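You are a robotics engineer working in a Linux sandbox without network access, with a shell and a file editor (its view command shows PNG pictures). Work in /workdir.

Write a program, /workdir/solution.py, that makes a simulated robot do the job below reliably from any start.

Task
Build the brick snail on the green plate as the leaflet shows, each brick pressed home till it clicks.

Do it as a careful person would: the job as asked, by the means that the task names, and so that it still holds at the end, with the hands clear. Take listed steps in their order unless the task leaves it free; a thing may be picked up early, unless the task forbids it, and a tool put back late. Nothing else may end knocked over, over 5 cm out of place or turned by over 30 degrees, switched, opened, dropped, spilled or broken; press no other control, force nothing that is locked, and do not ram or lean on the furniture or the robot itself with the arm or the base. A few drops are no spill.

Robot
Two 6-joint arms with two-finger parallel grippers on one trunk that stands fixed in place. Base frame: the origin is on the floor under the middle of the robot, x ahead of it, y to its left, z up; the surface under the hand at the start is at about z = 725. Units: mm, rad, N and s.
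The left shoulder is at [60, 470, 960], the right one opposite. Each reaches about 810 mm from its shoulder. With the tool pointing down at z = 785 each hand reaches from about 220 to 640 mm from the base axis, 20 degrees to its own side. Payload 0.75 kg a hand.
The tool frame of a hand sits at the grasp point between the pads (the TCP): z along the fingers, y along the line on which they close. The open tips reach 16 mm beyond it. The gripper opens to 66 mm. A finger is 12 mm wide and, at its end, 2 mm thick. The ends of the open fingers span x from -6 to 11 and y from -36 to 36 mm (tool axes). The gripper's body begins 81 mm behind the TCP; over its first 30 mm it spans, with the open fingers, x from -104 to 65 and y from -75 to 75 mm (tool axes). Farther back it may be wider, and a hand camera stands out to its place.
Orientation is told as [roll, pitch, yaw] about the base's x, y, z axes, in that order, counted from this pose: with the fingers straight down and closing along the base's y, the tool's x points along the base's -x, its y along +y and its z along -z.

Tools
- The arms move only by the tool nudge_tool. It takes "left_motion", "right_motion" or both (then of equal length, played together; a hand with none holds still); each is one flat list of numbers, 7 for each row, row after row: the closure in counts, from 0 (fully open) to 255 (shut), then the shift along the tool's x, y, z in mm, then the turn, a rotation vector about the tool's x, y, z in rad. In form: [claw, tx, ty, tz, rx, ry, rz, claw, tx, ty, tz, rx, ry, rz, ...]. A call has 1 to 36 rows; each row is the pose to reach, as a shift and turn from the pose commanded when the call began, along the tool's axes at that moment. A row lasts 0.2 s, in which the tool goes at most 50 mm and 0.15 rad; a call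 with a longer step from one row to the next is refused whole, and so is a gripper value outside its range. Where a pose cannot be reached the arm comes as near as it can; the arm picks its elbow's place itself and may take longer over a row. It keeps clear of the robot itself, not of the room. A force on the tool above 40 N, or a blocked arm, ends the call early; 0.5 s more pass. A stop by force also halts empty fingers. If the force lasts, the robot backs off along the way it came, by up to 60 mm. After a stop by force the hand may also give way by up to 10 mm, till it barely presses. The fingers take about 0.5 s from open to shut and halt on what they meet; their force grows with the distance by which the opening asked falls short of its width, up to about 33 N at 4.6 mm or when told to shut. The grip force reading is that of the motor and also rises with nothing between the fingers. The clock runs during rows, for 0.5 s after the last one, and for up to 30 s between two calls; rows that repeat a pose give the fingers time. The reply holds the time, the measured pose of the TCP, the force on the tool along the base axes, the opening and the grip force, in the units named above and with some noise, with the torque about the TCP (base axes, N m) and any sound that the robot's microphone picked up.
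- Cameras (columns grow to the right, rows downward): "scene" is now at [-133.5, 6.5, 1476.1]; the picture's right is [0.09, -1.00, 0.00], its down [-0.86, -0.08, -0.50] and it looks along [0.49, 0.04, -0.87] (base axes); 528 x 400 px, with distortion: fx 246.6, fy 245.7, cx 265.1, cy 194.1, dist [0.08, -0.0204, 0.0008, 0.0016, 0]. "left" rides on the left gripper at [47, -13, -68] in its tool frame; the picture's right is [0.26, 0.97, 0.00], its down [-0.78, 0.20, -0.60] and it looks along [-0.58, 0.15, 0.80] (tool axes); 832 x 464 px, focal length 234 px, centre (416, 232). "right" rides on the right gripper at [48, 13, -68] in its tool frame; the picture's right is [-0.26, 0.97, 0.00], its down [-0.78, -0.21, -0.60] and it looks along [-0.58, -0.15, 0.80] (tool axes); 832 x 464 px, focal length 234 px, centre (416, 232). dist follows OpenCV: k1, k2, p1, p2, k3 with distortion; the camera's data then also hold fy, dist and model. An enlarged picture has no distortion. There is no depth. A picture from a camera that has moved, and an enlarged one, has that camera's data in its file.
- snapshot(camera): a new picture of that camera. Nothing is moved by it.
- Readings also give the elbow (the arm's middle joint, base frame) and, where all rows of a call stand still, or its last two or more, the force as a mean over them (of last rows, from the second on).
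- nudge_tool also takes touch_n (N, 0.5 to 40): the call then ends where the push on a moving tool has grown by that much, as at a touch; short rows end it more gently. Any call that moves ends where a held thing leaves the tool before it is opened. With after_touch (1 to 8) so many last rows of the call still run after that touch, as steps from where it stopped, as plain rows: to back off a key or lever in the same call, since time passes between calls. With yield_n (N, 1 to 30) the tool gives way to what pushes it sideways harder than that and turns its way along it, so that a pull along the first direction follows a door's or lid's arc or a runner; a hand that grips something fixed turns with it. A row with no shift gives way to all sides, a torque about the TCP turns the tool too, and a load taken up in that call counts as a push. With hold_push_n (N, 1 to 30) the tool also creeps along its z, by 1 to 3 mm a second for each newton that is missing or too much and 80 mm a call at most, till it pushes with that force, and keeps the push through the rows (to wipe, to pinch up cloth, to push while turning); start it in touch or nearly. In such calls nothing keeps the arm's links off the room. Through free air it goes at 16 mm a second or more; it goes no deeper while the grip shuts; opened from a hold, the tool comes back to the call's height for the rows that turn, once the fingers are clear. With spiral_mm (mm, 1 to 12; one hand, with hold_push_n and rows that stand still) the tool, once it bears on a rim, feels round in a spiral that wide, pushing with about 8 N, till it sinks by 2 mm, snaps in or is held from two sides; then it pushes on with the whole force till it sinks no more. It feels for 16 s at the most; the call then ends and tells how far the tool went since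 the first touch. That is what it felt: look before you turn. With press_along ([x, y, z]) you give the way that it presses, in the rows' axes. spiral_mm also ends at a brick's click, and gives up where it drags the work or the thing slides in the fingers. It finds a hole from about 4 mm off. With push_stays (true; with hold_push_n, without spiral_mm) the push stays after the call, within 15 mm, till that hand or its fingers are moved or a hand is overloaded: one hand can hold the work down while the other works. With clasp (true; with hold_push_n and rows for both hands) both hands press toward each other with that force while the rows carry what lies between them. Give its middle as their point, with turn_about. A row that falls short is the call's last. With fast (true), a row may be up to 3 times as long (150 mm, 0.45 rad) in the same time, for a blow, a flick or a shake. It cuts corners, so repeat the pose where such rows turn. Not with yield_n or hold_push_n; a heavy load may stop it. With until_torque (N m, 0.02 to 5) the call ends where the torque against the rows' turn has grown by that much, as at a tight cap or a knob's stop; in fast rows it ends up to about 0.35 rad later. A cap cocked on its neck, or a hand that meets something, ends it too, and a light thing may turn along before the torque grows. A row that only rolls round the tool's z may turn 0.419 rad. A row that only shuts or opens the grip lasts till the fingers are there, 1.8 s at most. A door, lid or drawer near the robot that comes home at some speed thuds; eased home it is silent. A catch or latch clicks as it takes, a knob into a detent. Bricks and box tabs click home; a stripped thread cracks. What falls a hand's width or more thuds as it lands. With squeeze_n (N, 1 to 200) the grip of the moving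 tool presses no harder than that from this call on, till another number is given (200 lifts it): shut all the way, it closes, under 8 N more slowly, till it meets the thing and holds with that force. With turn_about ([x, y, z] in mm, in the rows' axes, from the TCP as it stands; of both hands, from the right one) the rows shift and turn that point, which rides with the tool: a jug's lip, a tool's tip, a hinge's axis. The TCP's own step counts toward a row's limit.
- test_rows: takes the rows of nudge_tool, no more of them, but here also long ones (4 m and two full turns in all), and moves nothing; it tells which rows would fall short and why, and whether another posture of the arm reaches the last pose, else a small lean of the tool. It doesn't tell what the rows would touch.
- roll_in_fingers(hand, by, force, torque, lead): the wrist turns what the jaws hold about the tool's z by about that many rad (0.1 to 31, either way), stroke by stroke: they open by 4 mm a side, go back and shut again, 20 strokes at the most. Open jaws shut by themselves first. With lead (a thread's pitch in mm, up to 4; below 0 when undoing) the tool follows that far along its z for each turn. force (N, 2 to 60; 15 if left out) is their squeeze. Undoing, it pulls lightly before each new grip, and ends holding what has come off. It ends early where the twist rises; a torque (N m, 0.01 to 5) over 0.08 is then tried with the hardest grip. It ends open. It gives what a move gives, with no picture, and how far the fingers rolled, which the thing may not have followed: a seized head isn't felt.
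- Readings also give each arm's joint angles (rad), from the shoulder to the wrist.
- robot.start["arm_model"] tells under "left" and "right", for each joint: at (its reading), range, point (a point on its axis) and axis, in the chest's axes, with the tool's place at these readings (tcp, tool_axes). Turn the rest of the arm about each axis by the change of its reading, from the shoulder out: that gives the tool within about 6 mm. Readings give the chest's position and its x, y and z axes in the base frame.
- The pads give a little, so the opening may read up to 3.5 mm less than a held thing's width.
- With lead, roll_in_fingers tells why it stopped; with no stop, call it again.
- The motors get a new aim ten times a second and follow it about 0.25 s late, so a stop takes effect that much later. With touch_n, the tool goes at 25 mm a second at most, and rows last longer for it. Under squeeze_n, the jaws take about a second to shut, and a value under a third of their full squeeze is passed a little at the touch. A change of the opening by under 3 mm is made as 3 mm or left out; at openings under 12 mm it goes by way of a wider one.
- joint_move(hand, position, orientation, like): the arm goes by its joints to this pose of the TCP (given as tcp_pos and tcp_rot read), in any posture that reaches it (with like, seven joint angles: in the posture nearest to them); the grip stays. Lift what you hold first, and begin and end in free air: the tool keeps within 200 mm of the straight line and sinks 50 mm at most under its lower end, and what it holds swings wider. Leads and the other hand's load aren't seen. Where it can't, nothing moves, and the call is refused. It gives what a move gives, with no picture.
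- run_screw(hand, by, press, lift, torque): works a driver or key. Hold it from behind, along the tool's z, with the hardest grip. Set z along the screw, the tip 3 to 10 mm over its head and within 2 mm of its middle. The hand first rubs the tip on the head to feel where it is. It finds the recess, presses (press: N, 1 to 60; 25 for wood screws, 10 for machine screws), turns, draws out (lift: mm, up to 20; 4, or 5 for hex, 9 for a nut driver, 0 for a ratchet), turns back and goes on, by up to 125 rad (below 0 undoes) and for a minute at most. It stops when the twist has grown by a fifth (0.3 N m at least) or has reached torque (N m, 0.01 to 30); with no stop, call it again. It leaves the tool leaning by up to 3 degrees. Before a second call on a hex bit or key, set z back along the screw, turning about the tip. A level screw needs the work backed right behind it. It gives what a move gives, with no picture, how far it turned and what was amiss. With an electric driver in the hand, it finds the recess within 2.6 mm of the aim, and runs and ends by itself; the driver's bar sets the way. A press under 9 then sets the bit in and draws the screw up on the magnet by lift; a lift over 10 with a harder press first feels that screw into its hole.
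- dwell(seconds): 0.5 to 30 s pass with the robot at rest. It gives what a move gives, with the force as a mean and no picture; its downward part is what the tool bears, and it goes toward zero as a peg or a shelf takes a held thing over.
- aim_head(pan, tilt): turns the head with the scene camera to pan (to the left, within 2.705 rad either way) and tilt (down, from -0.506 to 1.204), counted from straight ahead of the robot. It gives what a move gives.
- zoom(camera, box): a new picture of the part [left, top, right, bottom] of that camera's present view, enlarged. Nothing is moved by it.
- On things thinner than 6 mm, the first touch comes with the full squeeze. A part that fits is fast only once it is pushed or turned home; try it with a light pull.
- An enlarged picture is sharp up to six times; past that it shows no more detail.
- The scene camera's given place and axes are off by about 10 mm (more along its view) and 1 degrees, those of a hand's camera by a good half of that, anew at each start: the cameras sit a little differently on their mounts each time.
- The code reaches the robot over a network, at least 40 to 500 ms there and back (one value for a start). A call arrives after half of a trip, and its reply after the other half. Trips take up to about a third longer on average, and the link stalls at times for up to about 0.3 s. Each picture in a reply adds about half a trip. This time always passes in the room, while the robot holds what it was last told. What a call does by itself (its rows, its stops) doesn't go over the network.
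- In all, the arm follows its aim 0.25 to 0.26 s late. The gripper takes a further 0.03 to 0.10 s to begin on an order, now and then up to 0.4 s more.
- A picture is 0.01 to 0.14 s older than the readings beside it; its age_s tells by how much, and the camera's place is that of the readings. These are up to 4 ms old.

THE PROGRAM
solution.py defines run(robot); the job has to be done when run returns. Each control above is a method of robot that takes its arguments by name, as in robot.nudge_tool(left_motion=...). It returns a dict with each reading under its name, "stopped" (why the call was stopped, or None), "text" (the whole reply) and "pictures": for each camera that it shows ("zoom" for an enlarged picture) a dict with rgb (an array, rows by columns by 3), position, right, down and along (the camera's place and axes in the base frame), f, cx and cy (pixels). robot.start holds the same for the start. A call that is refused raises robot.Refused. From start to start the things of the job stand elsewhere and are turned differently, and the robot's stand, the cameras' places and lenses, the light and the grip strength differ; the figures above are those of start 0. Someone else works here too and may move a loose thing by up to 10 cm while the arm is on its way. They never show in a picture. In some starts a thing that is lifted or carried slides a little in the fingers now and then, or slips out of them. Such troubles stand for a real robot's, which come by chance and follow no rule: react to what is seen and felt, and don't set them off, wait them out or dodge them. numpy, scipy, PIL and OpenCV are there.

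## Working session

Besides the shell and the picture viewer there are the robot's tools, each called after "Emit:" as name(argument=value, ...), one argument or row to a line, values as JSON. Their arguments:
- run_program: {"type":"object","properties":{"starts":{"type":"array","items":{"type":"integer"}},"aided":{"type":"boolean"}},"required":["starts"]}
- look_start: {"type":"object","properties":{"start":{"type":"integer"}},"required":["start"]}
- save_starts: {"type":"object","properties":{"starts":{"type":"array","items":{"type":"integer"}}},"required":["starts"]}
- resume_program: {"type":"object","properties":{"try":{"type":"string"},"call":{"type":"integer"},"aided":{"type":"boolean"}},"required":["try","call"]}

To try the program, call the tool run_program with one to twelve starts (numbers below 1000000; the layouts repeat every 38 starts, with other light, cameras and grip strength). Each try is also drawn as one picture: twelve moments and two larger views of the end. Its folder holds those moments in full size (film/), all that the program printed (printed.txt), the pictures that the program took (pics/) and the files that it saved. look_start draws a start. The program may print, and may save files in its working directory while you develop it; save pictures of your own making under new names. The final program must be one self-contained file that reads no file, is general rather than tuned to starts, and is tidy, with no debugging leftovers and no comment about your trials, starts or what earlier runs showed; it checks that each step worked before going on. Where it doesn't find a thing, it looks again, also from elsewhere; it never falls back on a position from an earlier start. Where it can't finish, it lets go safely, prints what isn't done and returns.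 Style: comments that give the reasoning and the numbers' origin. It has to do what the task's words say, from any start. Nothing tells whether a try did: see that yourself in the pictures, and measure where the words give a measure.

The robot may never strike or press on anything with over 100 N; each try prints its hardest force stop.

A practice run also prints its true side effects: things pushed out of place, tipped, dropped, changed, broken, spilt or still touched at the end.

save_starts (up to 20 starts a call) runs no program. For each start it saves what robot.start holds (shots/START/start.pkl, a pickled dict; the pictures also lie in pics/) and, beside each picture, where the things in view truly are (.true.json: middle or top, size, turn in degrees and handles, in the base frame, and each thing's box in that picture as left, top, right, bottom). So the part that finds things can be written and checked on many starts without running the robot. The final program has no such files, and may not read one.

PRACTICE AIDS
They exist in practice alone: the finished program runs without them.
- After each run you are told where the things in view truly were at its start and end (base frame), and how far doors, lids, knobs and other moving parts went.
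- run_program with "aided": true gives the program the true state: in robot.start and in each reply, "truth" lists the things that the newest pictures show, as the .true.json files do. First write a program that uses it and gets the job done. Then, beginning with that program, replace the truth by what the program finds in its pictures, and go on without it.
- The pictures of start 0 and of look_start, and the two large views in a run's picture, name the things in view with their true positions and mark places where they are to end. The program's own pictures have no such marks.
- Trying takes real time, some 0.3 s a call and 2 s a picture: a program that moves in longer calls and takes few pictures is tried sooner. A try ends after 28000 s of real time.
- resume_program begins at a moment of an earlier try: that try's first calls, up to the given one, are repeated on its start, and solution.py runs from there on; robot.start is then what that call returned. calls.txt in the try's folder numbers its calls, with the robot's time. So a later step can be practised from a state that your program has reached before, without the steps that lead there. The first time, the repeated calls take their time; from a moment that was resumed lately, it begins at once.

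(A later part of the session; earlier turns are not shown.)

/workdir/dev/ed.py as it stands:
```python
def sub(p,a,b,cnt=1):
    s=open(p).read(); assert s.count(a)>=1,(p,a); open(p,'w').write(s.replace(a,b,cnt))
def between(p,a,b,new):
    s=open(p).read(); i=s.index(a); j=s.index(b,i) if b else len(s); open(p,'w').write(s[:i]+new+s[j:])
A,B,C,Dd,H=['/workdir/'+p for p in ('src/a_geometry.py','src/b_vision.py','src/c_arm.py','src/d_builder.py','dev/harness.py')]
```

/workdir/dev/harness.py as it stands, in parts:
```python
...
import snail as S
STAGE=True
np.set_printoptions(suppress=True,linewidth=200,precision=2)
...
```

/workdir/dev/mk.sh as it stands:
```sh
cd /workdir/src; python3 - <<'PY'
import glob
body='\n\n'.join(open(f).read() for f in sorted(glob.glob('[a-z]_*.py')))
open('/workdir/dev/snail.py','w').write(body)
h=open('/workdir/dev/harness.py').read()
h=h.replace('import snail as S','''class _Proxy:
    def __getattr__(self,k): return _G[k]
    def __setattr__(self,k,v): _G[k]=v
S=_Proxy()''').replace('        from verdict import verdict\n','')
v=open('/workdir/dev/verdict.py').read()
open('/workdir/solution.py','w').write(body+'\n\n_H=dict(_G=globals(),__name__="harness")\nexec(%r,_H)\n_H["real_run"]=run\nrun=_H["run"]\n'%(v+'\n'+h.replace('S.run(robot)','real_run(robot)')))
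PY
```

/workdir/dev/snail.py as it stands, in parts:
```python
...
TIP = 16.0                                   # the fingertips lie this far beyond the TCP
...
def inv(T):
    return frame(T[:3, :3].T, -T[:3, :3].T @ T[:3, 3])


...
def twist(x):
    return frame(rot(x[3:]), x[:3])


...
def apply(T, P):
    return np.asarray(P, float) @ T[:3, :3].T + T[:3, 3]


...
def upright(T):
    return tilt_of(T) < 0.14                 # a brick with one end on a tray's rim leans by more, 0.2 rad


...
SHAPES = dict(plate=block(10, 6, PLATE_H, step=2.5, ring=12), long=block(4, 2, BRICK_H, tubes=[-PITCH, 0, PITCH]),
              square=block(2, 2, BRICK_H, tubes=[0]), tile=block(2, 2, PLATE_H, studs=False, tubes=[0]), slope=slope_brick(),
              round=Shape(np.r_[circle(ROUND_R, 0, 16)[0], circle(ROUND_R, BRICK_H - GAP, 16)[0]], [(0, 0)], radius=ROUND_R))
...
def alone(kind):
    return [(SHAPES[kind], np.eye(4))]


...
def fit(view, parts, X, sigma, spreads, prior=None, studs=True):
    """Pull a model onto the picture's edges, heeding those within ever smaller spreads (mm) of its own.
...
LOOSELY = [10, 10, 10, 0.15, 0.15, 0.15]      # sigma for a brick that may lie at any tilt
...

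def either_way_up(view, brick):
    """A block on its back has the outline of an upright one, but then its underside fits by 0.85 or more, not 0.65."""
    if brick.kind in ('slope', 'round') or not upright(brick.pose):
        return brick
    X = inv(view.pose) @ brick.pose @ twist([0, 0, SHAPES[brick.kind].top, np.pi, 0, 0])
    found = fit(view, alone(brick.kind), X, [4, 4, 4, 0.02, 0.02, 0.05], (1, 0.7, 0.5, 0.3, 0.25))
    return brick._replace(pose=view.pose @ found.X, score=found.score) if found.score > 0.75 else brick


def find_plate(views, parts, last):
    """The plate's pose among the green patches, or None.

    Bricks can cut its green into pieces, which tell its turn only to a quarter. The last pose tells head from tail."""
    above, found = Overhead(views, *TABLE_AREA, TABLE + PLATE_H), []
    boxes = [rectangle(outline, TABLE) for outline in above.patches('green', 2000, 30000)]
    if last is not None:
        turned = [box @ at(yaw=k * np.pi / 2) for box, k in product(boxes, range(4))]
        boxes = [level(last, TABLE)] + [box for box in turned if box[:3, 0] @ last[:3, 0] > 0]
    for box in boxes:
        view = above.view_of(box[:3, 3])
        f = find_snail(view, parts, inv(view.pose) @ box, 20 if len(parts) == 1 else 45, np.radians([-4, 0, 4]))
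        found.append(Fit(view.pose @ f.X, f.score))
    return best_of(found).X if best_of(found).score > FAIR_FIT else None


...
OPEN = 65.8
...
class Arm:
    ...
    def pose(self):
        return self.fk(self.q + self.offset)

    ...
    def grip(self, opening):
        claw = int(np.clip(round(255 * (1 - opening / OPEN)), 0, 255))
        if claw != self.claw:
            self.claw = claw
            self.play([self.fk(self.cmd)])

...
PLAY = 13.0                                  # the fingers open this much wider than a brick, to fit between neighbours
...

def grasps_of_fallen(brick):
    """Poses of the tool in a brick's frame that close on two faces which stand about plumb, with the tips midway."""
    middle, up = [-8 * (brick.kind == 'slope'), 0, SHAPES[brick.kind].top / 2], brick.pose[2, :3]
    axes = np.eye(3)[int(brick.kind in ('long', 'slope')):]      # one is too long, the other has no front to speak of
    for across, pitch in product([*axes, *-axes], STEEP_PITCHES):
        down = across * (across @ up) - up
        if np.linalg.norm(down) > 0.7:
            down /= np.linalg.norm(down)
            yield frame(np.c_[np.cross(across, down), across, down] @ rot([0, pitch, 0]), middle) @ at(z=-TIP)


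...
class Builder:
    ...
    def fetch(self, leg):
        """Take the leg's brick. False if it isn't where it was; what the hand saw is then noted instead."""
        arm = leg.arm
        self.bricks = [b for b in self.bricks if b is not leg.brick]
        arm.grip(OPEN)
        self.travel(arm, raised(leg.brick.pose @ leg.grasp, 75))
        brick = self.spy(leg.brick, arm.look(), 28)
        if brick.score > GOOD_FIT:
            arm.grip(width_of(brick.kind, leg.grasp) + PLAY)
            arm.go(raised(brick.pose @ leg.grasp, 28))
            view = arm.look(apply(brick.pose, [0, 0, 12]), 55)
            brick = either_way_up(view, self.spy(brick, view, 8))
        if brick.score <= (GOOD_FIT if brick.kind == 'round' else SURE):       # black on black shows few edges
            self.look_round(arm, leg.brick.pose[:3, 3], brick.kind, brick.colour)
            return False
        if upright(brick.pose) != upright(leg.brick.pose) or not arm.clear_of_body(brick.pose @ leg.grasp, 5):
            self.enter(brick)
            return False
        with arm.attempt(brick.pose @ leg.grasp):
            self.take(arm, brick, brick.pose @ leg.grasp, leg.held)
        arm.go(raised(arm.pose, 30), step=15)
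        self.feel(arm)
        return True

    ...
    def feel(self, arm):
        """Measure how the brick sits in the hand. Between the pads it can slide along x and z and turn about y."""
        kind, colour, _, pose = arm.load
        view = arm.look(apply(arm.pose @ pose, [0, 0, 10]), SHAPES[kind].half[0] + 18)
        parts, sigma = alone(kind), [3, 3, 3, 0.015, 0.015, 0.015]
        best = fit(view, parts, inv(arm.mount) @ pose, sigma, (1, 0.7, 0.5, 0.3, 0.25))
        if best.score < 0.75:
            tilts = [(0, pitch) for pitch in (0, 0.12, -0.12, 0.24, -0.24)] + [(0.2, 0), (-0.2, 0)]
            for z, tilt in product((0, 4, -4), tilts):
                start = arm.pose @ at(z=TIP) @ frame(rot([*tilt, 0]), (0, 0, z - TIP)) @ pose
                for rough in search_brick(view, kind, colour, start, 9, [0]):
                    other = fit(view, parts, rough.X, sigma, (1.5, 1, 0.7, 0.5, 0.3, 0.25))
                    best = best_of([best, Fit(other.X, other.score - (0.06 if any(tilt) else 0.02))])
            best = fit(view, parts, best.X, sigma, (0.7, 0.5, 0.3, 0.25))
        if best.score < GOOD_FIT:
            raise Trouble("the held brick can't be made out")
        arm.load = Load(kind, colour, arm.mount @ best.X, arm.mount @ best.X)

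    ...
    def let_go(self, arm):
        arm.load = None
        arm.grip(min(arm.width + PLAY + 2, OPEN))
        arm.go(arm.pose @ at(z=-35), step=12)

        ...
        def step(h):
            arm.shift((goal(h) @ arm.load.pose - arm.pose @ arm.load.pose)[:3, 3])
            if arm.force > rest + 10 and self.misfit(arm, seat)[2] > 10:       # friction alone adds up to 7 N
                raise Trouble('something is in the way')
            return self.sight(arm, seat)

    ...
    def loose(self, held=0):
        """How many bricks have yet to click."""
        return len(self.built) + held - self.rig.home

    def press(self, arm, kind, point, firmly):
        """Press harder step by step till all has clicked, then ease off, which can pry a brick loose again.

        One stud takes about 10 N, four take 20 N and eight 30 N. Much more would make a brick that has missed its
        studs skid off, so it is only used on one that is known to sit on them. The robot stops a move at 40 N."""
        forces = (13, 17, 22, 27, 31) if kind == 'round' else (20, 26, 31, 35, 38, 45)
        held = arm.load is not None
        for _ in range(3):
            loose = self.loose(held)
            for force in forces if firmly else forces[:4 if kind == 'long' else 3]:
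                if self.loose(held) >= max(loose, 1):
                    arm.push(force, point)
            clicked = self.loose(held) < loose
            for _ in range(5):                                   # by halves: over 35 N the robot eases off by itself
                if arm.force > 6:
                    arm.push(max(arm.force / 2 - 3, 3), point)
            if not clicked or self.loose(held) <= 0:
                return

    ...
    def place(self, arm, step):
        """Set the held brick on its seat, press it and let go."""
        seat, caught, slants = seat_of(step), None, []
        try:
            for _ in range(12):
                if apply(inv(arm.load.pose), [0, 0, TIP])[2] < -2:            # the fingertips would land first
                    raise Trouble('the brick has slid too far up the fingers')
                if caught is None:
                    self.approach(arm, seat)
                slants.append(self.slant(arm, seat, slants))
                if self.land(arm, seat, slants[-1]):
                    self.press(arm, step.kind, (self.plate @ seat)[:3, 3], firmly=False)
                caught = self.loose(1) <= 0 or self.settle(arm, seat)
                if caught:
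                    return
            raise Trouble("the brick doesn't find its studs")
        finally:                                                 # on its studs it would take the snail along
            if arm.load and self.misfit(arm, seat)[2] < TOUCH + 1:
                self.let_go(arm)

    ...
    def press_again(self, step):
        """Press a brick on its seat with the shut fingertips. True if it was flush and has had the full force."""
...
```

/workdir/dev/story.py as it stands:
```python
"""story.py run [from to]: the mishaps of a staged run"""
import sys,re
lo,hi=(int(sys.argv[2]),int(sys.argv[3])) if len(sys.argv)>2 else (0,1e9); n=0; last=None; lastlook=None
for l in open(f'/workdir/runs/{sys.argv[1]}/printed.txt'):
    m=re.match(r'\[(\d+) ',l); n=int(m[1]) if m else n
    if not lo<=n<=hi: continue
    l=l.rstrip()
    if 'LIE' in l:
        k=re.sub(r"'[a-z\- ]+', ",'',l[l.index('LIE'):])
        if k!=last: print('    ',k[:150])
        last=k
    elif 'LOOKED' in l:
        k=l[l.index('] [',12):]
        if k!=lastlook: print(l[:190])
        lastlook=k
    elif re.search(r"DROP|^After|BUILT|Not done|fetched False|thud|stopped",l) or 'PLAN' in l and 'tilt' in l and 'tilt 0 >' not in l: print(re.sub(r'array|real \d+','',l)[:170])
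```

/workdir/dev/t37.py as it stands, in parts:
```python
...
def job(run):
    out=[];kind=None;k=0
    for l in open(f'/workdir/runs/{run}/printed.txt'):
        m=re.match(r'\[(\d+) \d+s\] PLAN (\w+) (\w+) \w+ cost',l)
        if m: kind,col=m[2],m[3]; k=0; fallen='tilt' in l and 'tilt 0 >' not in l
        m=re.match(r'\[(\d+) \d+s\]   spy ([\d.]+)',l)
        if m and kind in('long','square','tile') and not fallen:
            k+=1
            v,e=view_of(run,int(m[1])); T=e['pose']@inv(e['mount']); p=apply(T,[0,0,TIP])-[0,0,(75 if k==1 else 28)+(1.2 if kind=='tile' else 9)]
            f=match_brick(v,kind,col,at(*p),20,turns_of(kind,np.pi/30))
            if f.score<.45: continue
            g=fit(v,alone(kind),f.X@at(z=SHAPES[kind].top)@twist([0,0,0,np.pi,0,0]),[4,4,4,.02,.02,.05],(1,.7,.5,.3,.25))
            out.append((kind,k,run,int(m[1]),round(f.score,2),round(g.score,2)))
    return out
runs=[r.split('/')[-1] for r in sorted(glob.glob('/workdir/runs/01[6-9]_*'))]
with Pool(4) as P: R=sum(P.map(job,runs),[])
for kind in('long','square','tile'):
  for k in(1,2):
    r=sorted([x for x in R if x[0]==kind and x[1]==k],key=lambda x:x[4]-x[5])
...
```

View /workdir/pics/show.png

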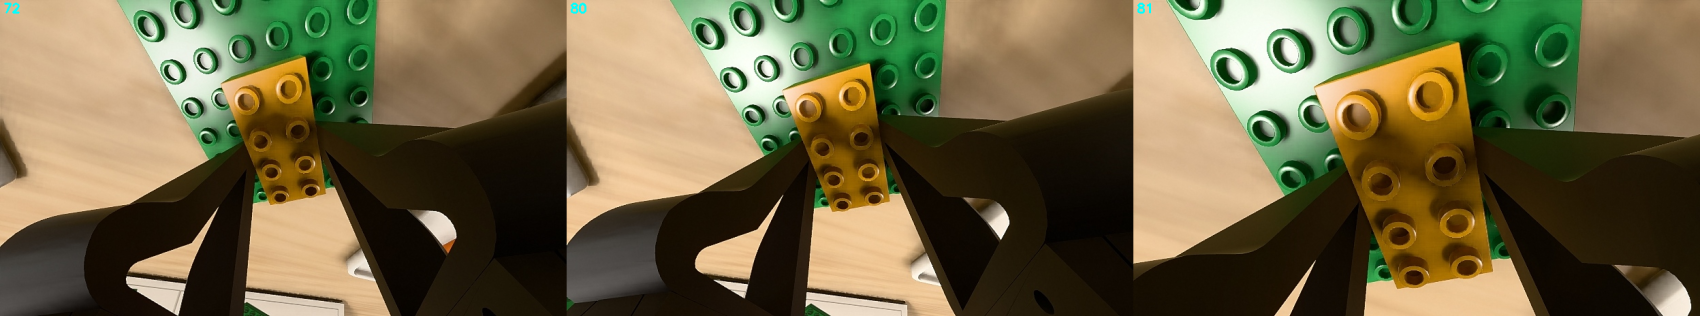

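Emit:
resume_program(
  try="021_start18",
  call=79,
  aided=true,
)

```text
start 18: the program ran to its end; ended at 121 s after 10 calls; force stops 0; side effects: snail is still touched; picture: runs/022_start18/film.png
truly, at the start (base frame, mm): green base plate middle [376.0, -79.0, 730.0], turned -142.0 degrees; yellow two-by-four brick middle [325.0, -290.0, 742.0], turned -86.0 degrees; yellow two-by-four brick middle [393.0, 214.0, 742.0], turned -87.0 degrees; red two-by-four brick middle [454.0, 229.0, 742.0], turned 69.0 degrees; orange two-by-two sloped brick middle [386.0, -339.0, 742.0], turned -89.0 degrees; orange two-by-two sloped brick middle [448.0, 141.0, 742.0], turned -6.0 degrees; red two-by-two building tile middle [387.0, -272.0, 733.0], turned -88.0 degrees; yellow two-by-two brick middle [389.0, 132.0, 742.0], turned 94.0 degrees; yellow two-by-two brick middle [326.0, -371.0, 742.0], turned 91.0 degrees; black round brick middle [276.0, 256.0, 737.0], turned -30.0 degrees; black round brick middle [339.0, 344.0, 737.0], turned -154.0 degrees; grey brick tray middle [398.0, -312.0, 732.0], turned -89.0 degrees; white brick tray middle [400.0, 165.0, 732.0], turned -90.0 degrees; brick snail leaflet middle [712.0, -79.0, 858.0], turned -85.0 degrees
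truly, at the end (base frame, mm): green base plate middle [374.0, -83.0, 731.0], turned -142.0 degrees; yellow two-by-four brick middle [398.0, -64.0, 746.0], turned -142.0 degrees; yellow two-by-four brick middle [393.0, 214.0, 742.0], turned -87.0 degrees; red two-by-four brick middle [454.0, 229.0, 742.0], turned 69.0 degrees; orange two-by-two sloped brick middle [386.0, -339.0, 742.0], turned -89.0 degrees; orange two-by-two sloped brick middle [448.0, 141.0, 742.0], turned -6.0 degrees; red two-by-two building tile middle [387.0, -272.0, 733.0], turned -88.0 degrees; yellow two-by-two brick middle [389.0, 132.0, 742.0], turned 94.0 degrees; yellow two-by-two brick middle [326.0, -371.0, 742.0], turned 91.0 degrees; black round brick middle [276.0, 256.0, 737.0], turned -30.0 degrees; black round brick middle [339.0, 344.0, 737.0], turned -154.0 degrees; white brick tray middle [400.0, 165.0, 732.0], turned -90.0 degrees; grey brick tray middle [398.0, -312.0, 732.0], turned -89.0 degrees; brick snail leaflet middle [712.0, -79.0, 858.0], turned -85.0 degrees
['stopped', 'text', 'clock', 'left_tcp_pos', 'left_tcp_rot', 'left_wrist_force', 'left_ft_torque', 'left_gripper_width', 'left_finger_force', 'left_joint angles', 'left_elbow', 'right_tcp_pos', 'right_tcp_rot', 'right_wrist_force', 'right_ft_torque', 'right_gripper_width', 'right_finger_force', 'right_joint angles', 'right_elbow', "right joints allow a turn about the tool's z of", 'chest position', 'chest axes', 'head pan, tilt', 'truth', 'pictures', 'arm_model']
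46 0 33.8 0.0 [400.0, -54.7, 748.4] [-1.2, -1.3, 4.7] []
33 0 31.5 2.1 [400.1, -54.6, 748.5] [1.8, 0.7, 1.8] []
0 0 30.9 22.4 [400.1, -54.6, 748.5] [0.3, -0.5, 1.7] []
33 0 31.5 1.8 [400.6, -54.3, 748.6] [0.4, 0.2, 2.2] []
0 0 30.9 22.1 [400.6, -54.3, 748.6] [-1.3, -1.5, 1.6] []
32.3 0 31.5 1.5 [400.5, -54.1, 748.9] [-0.4, -1.7, 1.9] []
46 0 34.5 0.0 [400.4, -54.0, 749.1] [-2.3, -1.6, 0.6] []
32.6 0 31.5 2.6 [400.8, -53.4, 748.8] [4.0, 3.6, 2.1] []
32.6 20 31.5 2.7 [397.3, -57.9, 750.2] [6.5, 8.7, -4.7] []
46 0 34.7 0.1 [396.9, -58.5, 750.4] [3.7, 4.0, -5.3] []
```

```bash
cd /workdir && awk '/\[621 756s\]/{f=1} f' runs/021_start81/printed.txt | grep "PLAN\|spy\|fetched" | head -8 | cut -c1-150; for s in 16 78; do echo "--- $s"; python3 dev/story.py 021_start$s | awk '/BUILT 5/{f=1} f' | grep -v "fetched" | sed 's/(.tir., 7[^)]*)//; s/LOOKED \[[^]]*\]/LOOKED/; s/cost.*spot//; s/(\[4[0-9]*, [0-9]*, 762\], 0), //' | cut -c1-110 | head -32; done
```

```text
[632 772s] PLAN tile red right cost 10.9 at [ 425. -105.  727.] lean [  5. -11.] yaw 23 spot None real 1505
[634 796s]   spy 0.64 [ 5.7 -1.8 -4.   0.   0.   2.7]
[637 799s]   spy 0.77 [ 1.5  0.8  3.1  0.   0.  -1.4]
[645 808s]   fetched True 31.0 0.77 [ 5.1 -0.2  0.2 -0.7  1.1 -0.9]
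--- 16
[507 742s] BUILT 5 home 5
[549 809s] DROP land tile [420.  70. 858.] row 2 of 3
After 5 bricks: the brick has left the fingers
     LIE [([311, 109, 728], 0)]
[578 869s] DROP land tile [414.  64. 838.] row 3 of 4
After 5 bricks: the brick has left the fingers
     LIE [([415, 169, 734], 162)]
[596 915s] LOOKED [('tir', 417, 168, 728, 0.73, 'tilt 0'), ('tir', 430, -600, 727, 0.38, 'tilt 0'), , ('tir', 
[604 928s] LOOKED [('tir', 413, 164, 730, 0.77, 'tilt 0'), ('tir', 430, -600, 727, 0.38, 'tilt 0'), , ('tir', 
[612 942s] LOOKED [('tir', 417, 178, 725, 0.65, 'tilt 173'), ('tir', 430, -600, 727, 0.38, 'tilt 0'), , ('tir'
[614 942s] PLAN tile red left  (([338., 165., 741.]), 'tilt 173 > 93', ([ 0., 46.])) 
[619 959s] LOOKED [('tir', 408, 168, 738, 0.74, 'tilt 161'), ('tir', 430, -600, 727, 0.38, 'tilt 0'), , ('tir'
[622 959s] PLAN tile red left  (([337., 167., 741.]), 'tilt 161 > 97', ([-33.,  33.])) 
[646 1002s] LOOKED [('tir', 430, -600, 727, 0.38, 'tilt 0'), , ('tir', 429, -555, 728, 0.19, 'tilt 0')]
     LIE [([343, 168, 741], 90)]
[654 1029s] LOOKED [('lor', 429, -570, 728, 0.42, 'tilt 0'), ('tir', 348, 171, 727, 0.51, 'tilt 0'), ]
[694 1126s] LOOKED [('tir', 332, 163, 739, 0.82, 'tilt 93'), ('lor', 429, -570, 728, 0.42, 'tilt 0'), ]
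[696 1126s] PLAN tile red left  (([336., 345., 733.]), 'tilt 93 > 13', ([ 0., 40.])) 
[729 1178s] PLAN tile red left  (([468., 268., 746.]), 'tilt 180 > 94', ([ 33., -33.])) 
[757 1220s] LOOKED [('tir', 480, 267, 744, 0.69, 'tilt 92'), ('lor', 429, -570, 728, 0.42, 'tilt 0'), ]
     LIE [([476, 264, 746], 90)]
[759 1220s] PLAN tile red left  (([336., 345., 733.]), 'tilt 92 > 12', ([ 0., 40.])) 
After 5 bricks: it doesn't get to the plate
     LIE [([338, 346, 733], 180)]
[800 1293s] PLAN tile red left  (([468., 268., 746.]), 'tilt 180 > 94', ([ 33., -33.])) 
[827 1333s] LOOKED [('tir', 477, 276, 744, 0.9, 'tilt 93'), ('lor', 429, -570, 728, 0.42, 'tilt 0'), ]
     LIE [([474, 266, 746], 90)]
[829 1333s] PLAN tile red left  (([364., 165., 729.]), 'tilt 93 > 13', ([  0., -40.])) 
[864 1392s] PLAN tile red left  (([468., 268., 746.]), 'tilt 180 > 94', ([ 33., -33.])) 
[892 1437s] LOOKED [('lor', 429, -570, 728, 0.42, 'tilt 0'), ]
     LIE [([476, 265, 746], 90)]
[902 1471s] LOOKED [('tir', 472, 276, 743, 0.76, 'tilt 91'), ('lor', 428, -570, 728, 0.41, 'tilt 0'), ]
--- 78
[360 431s] BUILT 5 home 5
[401 482s] DROP land tile [465.  86. 839.] row 3 of 4
After 5 bricks: the brick has left the fingers
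     LIE [([416, 81, 833], 1)]
[422 521s] PLAN tile red left  (([453., 253., 746.]), 'tilt 180 > 94', ([ 33., -33.])) 
After 5 bricks: the hand doesn't get to the brick
[450 563s] PLAN tile red left  (([442., 347., 746.]), 'tilt 180 > 94', ([-33.,  33.])) 
[481 605s] LOOKED []
     LIE [([444, 339, 746], 90)]
[491 629s] LOOKED [('tir', 449, 347, 745, 0.85, 'tilt 91')]
[493 629s] PLAN tile red left  (([455., 255., 733.]), 'tilt 91 > 11', ([ 28., -28.])) 
[532 688s] DROP land tile [457.  81. 860.] row 2 of 3
After 5 bricks: the brick has left the fingers
     LIE [([473, 87, 831], 0)]
[550 725s] PLAN tile red left  (([442., 347., 746.]), 'tilt 180 > 94', ([-33.,  33.])) 
[578 762s] LOOKED []
     LIE [([445, 338, 746], 90)]
[599 824s] LOOKED [('tir', 435, 336, 744, 0.8, 'tilt 93')]
[604 824s] PLAN tile red left  (([454., 269., 734.]), 'tilt 93 > 13', ([ 28., -28.])) 
[637 867s] PLAN tile red left  (([318., 163., 741.]), 'tilt 180 > 94', ([ 33., -33.])) 
[666 905s] LOOKED []
     LIE [([322, 164, 741], 90)]
[675 929s] LOOKED [('tir', 314, 160, 739, 0.78, 'tilt 89')]
[679 929s] PLAN tile red left  (([455., 270., 732.]), 'tilt 89 > 9', ([ 28., -28.])) 
[716 980s] DROP land tile [455.  58. 840.] row 3 of 4
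After 5 bricks: the brick has left the fingers
     LIE [([382, 11, 731], 169)]
[734 1018s] LOOKED [('tir', 382, 12, 728, 0.79, 'tilt 15')]
[735 1026s] PLAN tile red right  (([ 410., -195.,  730.]), 'tilt 15 > 0', ([0., 0.])) 
[766 1059s] PLAN tile red right  (([ 392., -135.,  746.]), 'tilt 180 > 94', ([  0., -46.])) 
[792 1092s] LOOKED [('tir', 406, -135, 741, 0.78, 'tilt 91')]
     LIE [([402, -148, 746], 90)]
```

```bash
cd /workdir && cat > solution.py <<'E'
def run(robot):
    def go(w, z=0, n=1):
        c = round(255 * (1 - w / 65.8))
        r = robot.nudge_tool(right_motion=[v for i in range(1, n + 1) for v in (c, 0, 0, -z * i / n, 0, 0, 0)])
        print(w, z, r['right_gripper_width'], r['right_finger_force'], r['right_tcp_pos'], r['right_wrist_force'], [l for l in r['text'].splitlines() if l.startswith('heard')])
    for w in (46, 0, 34.1):
        go(w)
    go(34.1, 60, 5)
    go(46)
E
```

```text
(no output)
```

Emit:
resume_program(
  try="021_start18",
  call=79,
  aided=true,
)

```text
start 18: the program ran to its end; ended at 107 s after 5 calls; force stops 0; side effects: none; picture: runs/023_start18/film.png
truly, at the start (base frame, mm): green base plate middle [376.0, -79.0, 730.0], turned -142.0 degrees; yellow two-by-four brick middle [325.0, -290.0, 742.0], turned -86.0 degrees; yellow two-by-four brick middle [393.0, 214.0, 742.0], turned -87.0 degrees; red two-by-four brick middle [454.0, 229.0, 742.0], turned 69.0 degrees; orange two-by-two sloped brick middle [386.0, -339.0, 742.0], turned -89.0 degrees; orange two-by-two sloped brick middle [448.0, 141.0, 742.0], turned -6.0 degrees; red two-by-two building tile middle [387.0, -272.0, 733.0], turned -88.0 degrees; yellow two-by-two brick middle [389.0, 132.0, 742.0], turned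 94.0 degrees; yellow two-by-two brick middle [326.0, -371.0, 742.0], turned 91.0 degrees; black round brick middle [276.0, 256.0, 737.0], turned -30.0 degrees; black round brick middle [339.0, 344.0, 737.0], turned -154.0 degrees; grey brick tray middle [398.0, -312.0, 732.0], turned -89.0 degrees; white brick tray middle [400.0, 165.0, 732.0], turned -90.0 degrees; brick snail leaflet middle [712.0, -79.0, 858.0], turned -85.0 degrees
truly, at the end (base frame, mm): green base plate middle [375.0, -82.0, 730.0], turned -142.0 degrees; yellow two-by-four brick middle [400.0, -62.0, 744.0], turned -142.0 degrees; yellow two-by-four brick middle [393.0, 214.0, 742.0], turned -87.0 degrees; red two-by-four brick middle [454.0, 229.0, 742.0], turned 69.0 degrees; orange two-by-two sloped brick middle [386.0, -339.0, 742.0], turned -89.0 degrees; orange two-by-two sloped brick middle [448.0, 141.0, 742.0], turned -6.0 degrees; red two-by-two building tile middle [387.0, -272.0, 733.0], turned -88.0 degrees; yellow two-by-two brick middle [389.0, 132.0, 742.0], turned 94.0 degrees; yellow two-by-two brick middle [326.0, -371.0, 742.0], turned 91.0 degrees; black round brick middle [276.0, 256.0, 737.0], turned -30.0 degrees; black round brick middle [339.0, 344.0, 737.0], turned -154.0 degrees; white brick tray middle [400.0, 165.0, 732.0], turned -90.0 degrees; grey brick tray middle [398.0, -312.0, 732.0], turned -89.0 degrees; brick snail leaflet middle [712.0, -79.0, 858.0], turned -85.0 degrees
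46 0 33.8 0.0 [400.0, -54.7, 748.4] [-1.2, -1.3, 4.7] []
0 0 30.9 24.2 [400.2, -54.7, 748.5] [1.7, 0.5, 2.4] []
34.1 0 33.7 0.2 [400.2, -54.7, 748.8] [1.3, 0.8, 2.1] []
34.1 60 33.8 0.1 [394.9, -59.2, 787.7] [0.3, -0.6, -3.1] []
46 0 45.9 0.1 [395.2, -58.9, 789.4] [1.4, 2.5, -4.5] []
```

```bash
cd /workdir/dev && python3 - <<'E'
from ed import *
sub(Dd,'''        arm.load = None
        arm.grip(min(arm.width + PLAY + 2, OPEN))
        arm.go(arm.pose''','''        """Open and draw back. Tips that have slid down between a brick and the plate's studs jam there as they open and
        would lift the plate, so they are given just the 3 mm that there is room for, the gripper's least step."""
        arm.load, width, opening = None, arm.width, min(arm.width + PLAY + 2, OPEN)
        arm.grip(opening)
        if arm.width < opening - 6:
            arm.grip(0)
            arm.grip(width + 3.2)
        arm.go(arm.pose''')
sub(Dd,'''def grasps_of_fallen(''','''def lowest_tips(kind):
    """How near to a brick's underside the tips may slide: any lower they would meet studs, or the slopes under the tile."""
    return -2.0 if kind == 'tile' else 3.5


def grasps_of_fallen(''')
sub(Dd,"[2] < -2:            # the fingertips would land first","[2] < lowest_tips(step.kind):")
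sub(Dd,'''studs skid off, so it is only used on one that is known to sit on them. The robot stops a move at 40 N."""''','''studs skid off, so it is only used on one that is known to sit on them. The robot stops a move at 40 N.
        A weak grip slides down the brick before that, and then leaves the rest to press_again."""''')
sub(Dd,'''                if self.loose(held) >= max(loose, 1):
''','''                slid = held and apply(arm.pose, [0, 0, TIP])[2] - point[2] < lowest_tips(kind) + 1.5
                if self.loose(held) >= max(loose, 1) and not slid:
''')
sub(Dd,"product((0, 4, -4), tilts)","product((0, 4, -4, -8), tilts)")
between(B,'def either_way_up(','def find_plate(','''def either_way_up(view, brick):
    """A block's underside has the outline of its top. Where it is the underside that shows, its model fits by 0.85 or
    more, else by 0.65 at most."""
    X, top = inv(view.pose) @ brick.pose, SHAPES[brick.kind].top
    if brick.kind in ('slope', 'round') or inv(X)[2, 3] < top + 15:
        return brick
    found = fit(view, alone(brick.kind), X @ twist([0, 0, top, np.pi, 0, 0]), LOOSELY, (2, 1.5, 1, 0.7, 0.5, 0.3, 0.25))
    return brick._replace(pose=view.pose @ found.X, score=found.score) if found.score > 0.75 else brick


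''')
sub(Dd,"        if upright(brick.pose) != upright(leg.brick.pose) or not","        if brick.pose[:3, 2] @ leg.brick.pose[:3, 2] < 0 or not")
sub(H,"STAGE=True","STAGE=False")
E
sh mk.sh; python3 names.py
sed -i 's/\[4,4,4,.02,.02,.05\],(1,.7,.5,.3,.25)/LOOSELY,(2,1.5,1,.7,.5,.3,.25)/; s#01\[6-9\]_\*#0[12][6-90-1]_*#; s/for k in(1,2)/for k in(2,)/' t37.py; sed -i "s#glob.glob('/workdir/runs/0.*_\*')#glob.glob('/workdir/runs/01[6-9]_*')+glob.glob('/workdir/runs/02[01]_*')#; s/\[-14:\]/[-40:]/; s/^    print('   ',.*//" t37.py; python3 t37.py
```

```text
undefined side in top
longest line 149 lines 1693
long 2 215 max flipped [0.54, 0.54, 0.54, 0.54, 0.54, 0.54, 0.54, 0.54, 0.54, 0.54, 0.54, 0.54, 0.54, 0.55, 0.55, 0.55, 0.55, 0.55, 0.55, 0.56, 0.56, 0.56, 0.56, 0.56, 0.56, 0.57, 0.57, 0.57, 0.57, 0.57, 0.57, 0.58, 0.58, 0.92, 0.93, 0.93, 0.93, 0.93, 0.94, 0.96]
square 2 99 max flipped [0.61, 0.62, 0.62, 0.62, 0.62, 0.62, 0.62, 0.62, 0.62, 0.62, 0.62, 0.62, 0.62, 0.62, 0.62, 0.63, 0.63, 0.63, 0.63, 0.63, 0.63, 0.63, 0.63, 0.63, 0.63, 0.63, 0.63, 0.63, 0.64, 0.65, 0.66, 0.87, 0.89, 0.89, 0.92, 0.93, 0.94, 0.94, 0.94, 0.95]
tile 2 105 max flipped [0.54, 0.55, 0.56, 0.56, 0.65, 0.65, 0.67, 0.82, 0.82, 0.83, 0.84, 0.84, 0.85, 0.85, 0.85, 0.85, 0.85, 0.85, 0.86, 0.86, 0.86, 0.86, 0.86, 0.86, 0.86, 0.86, 0.87, 0.88, 0.88, 0.88, 0.88, 0.89, 0.9, 0.91, 0.91, 0.91, 0.91, 0.92, 0.92, 0.95]
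```

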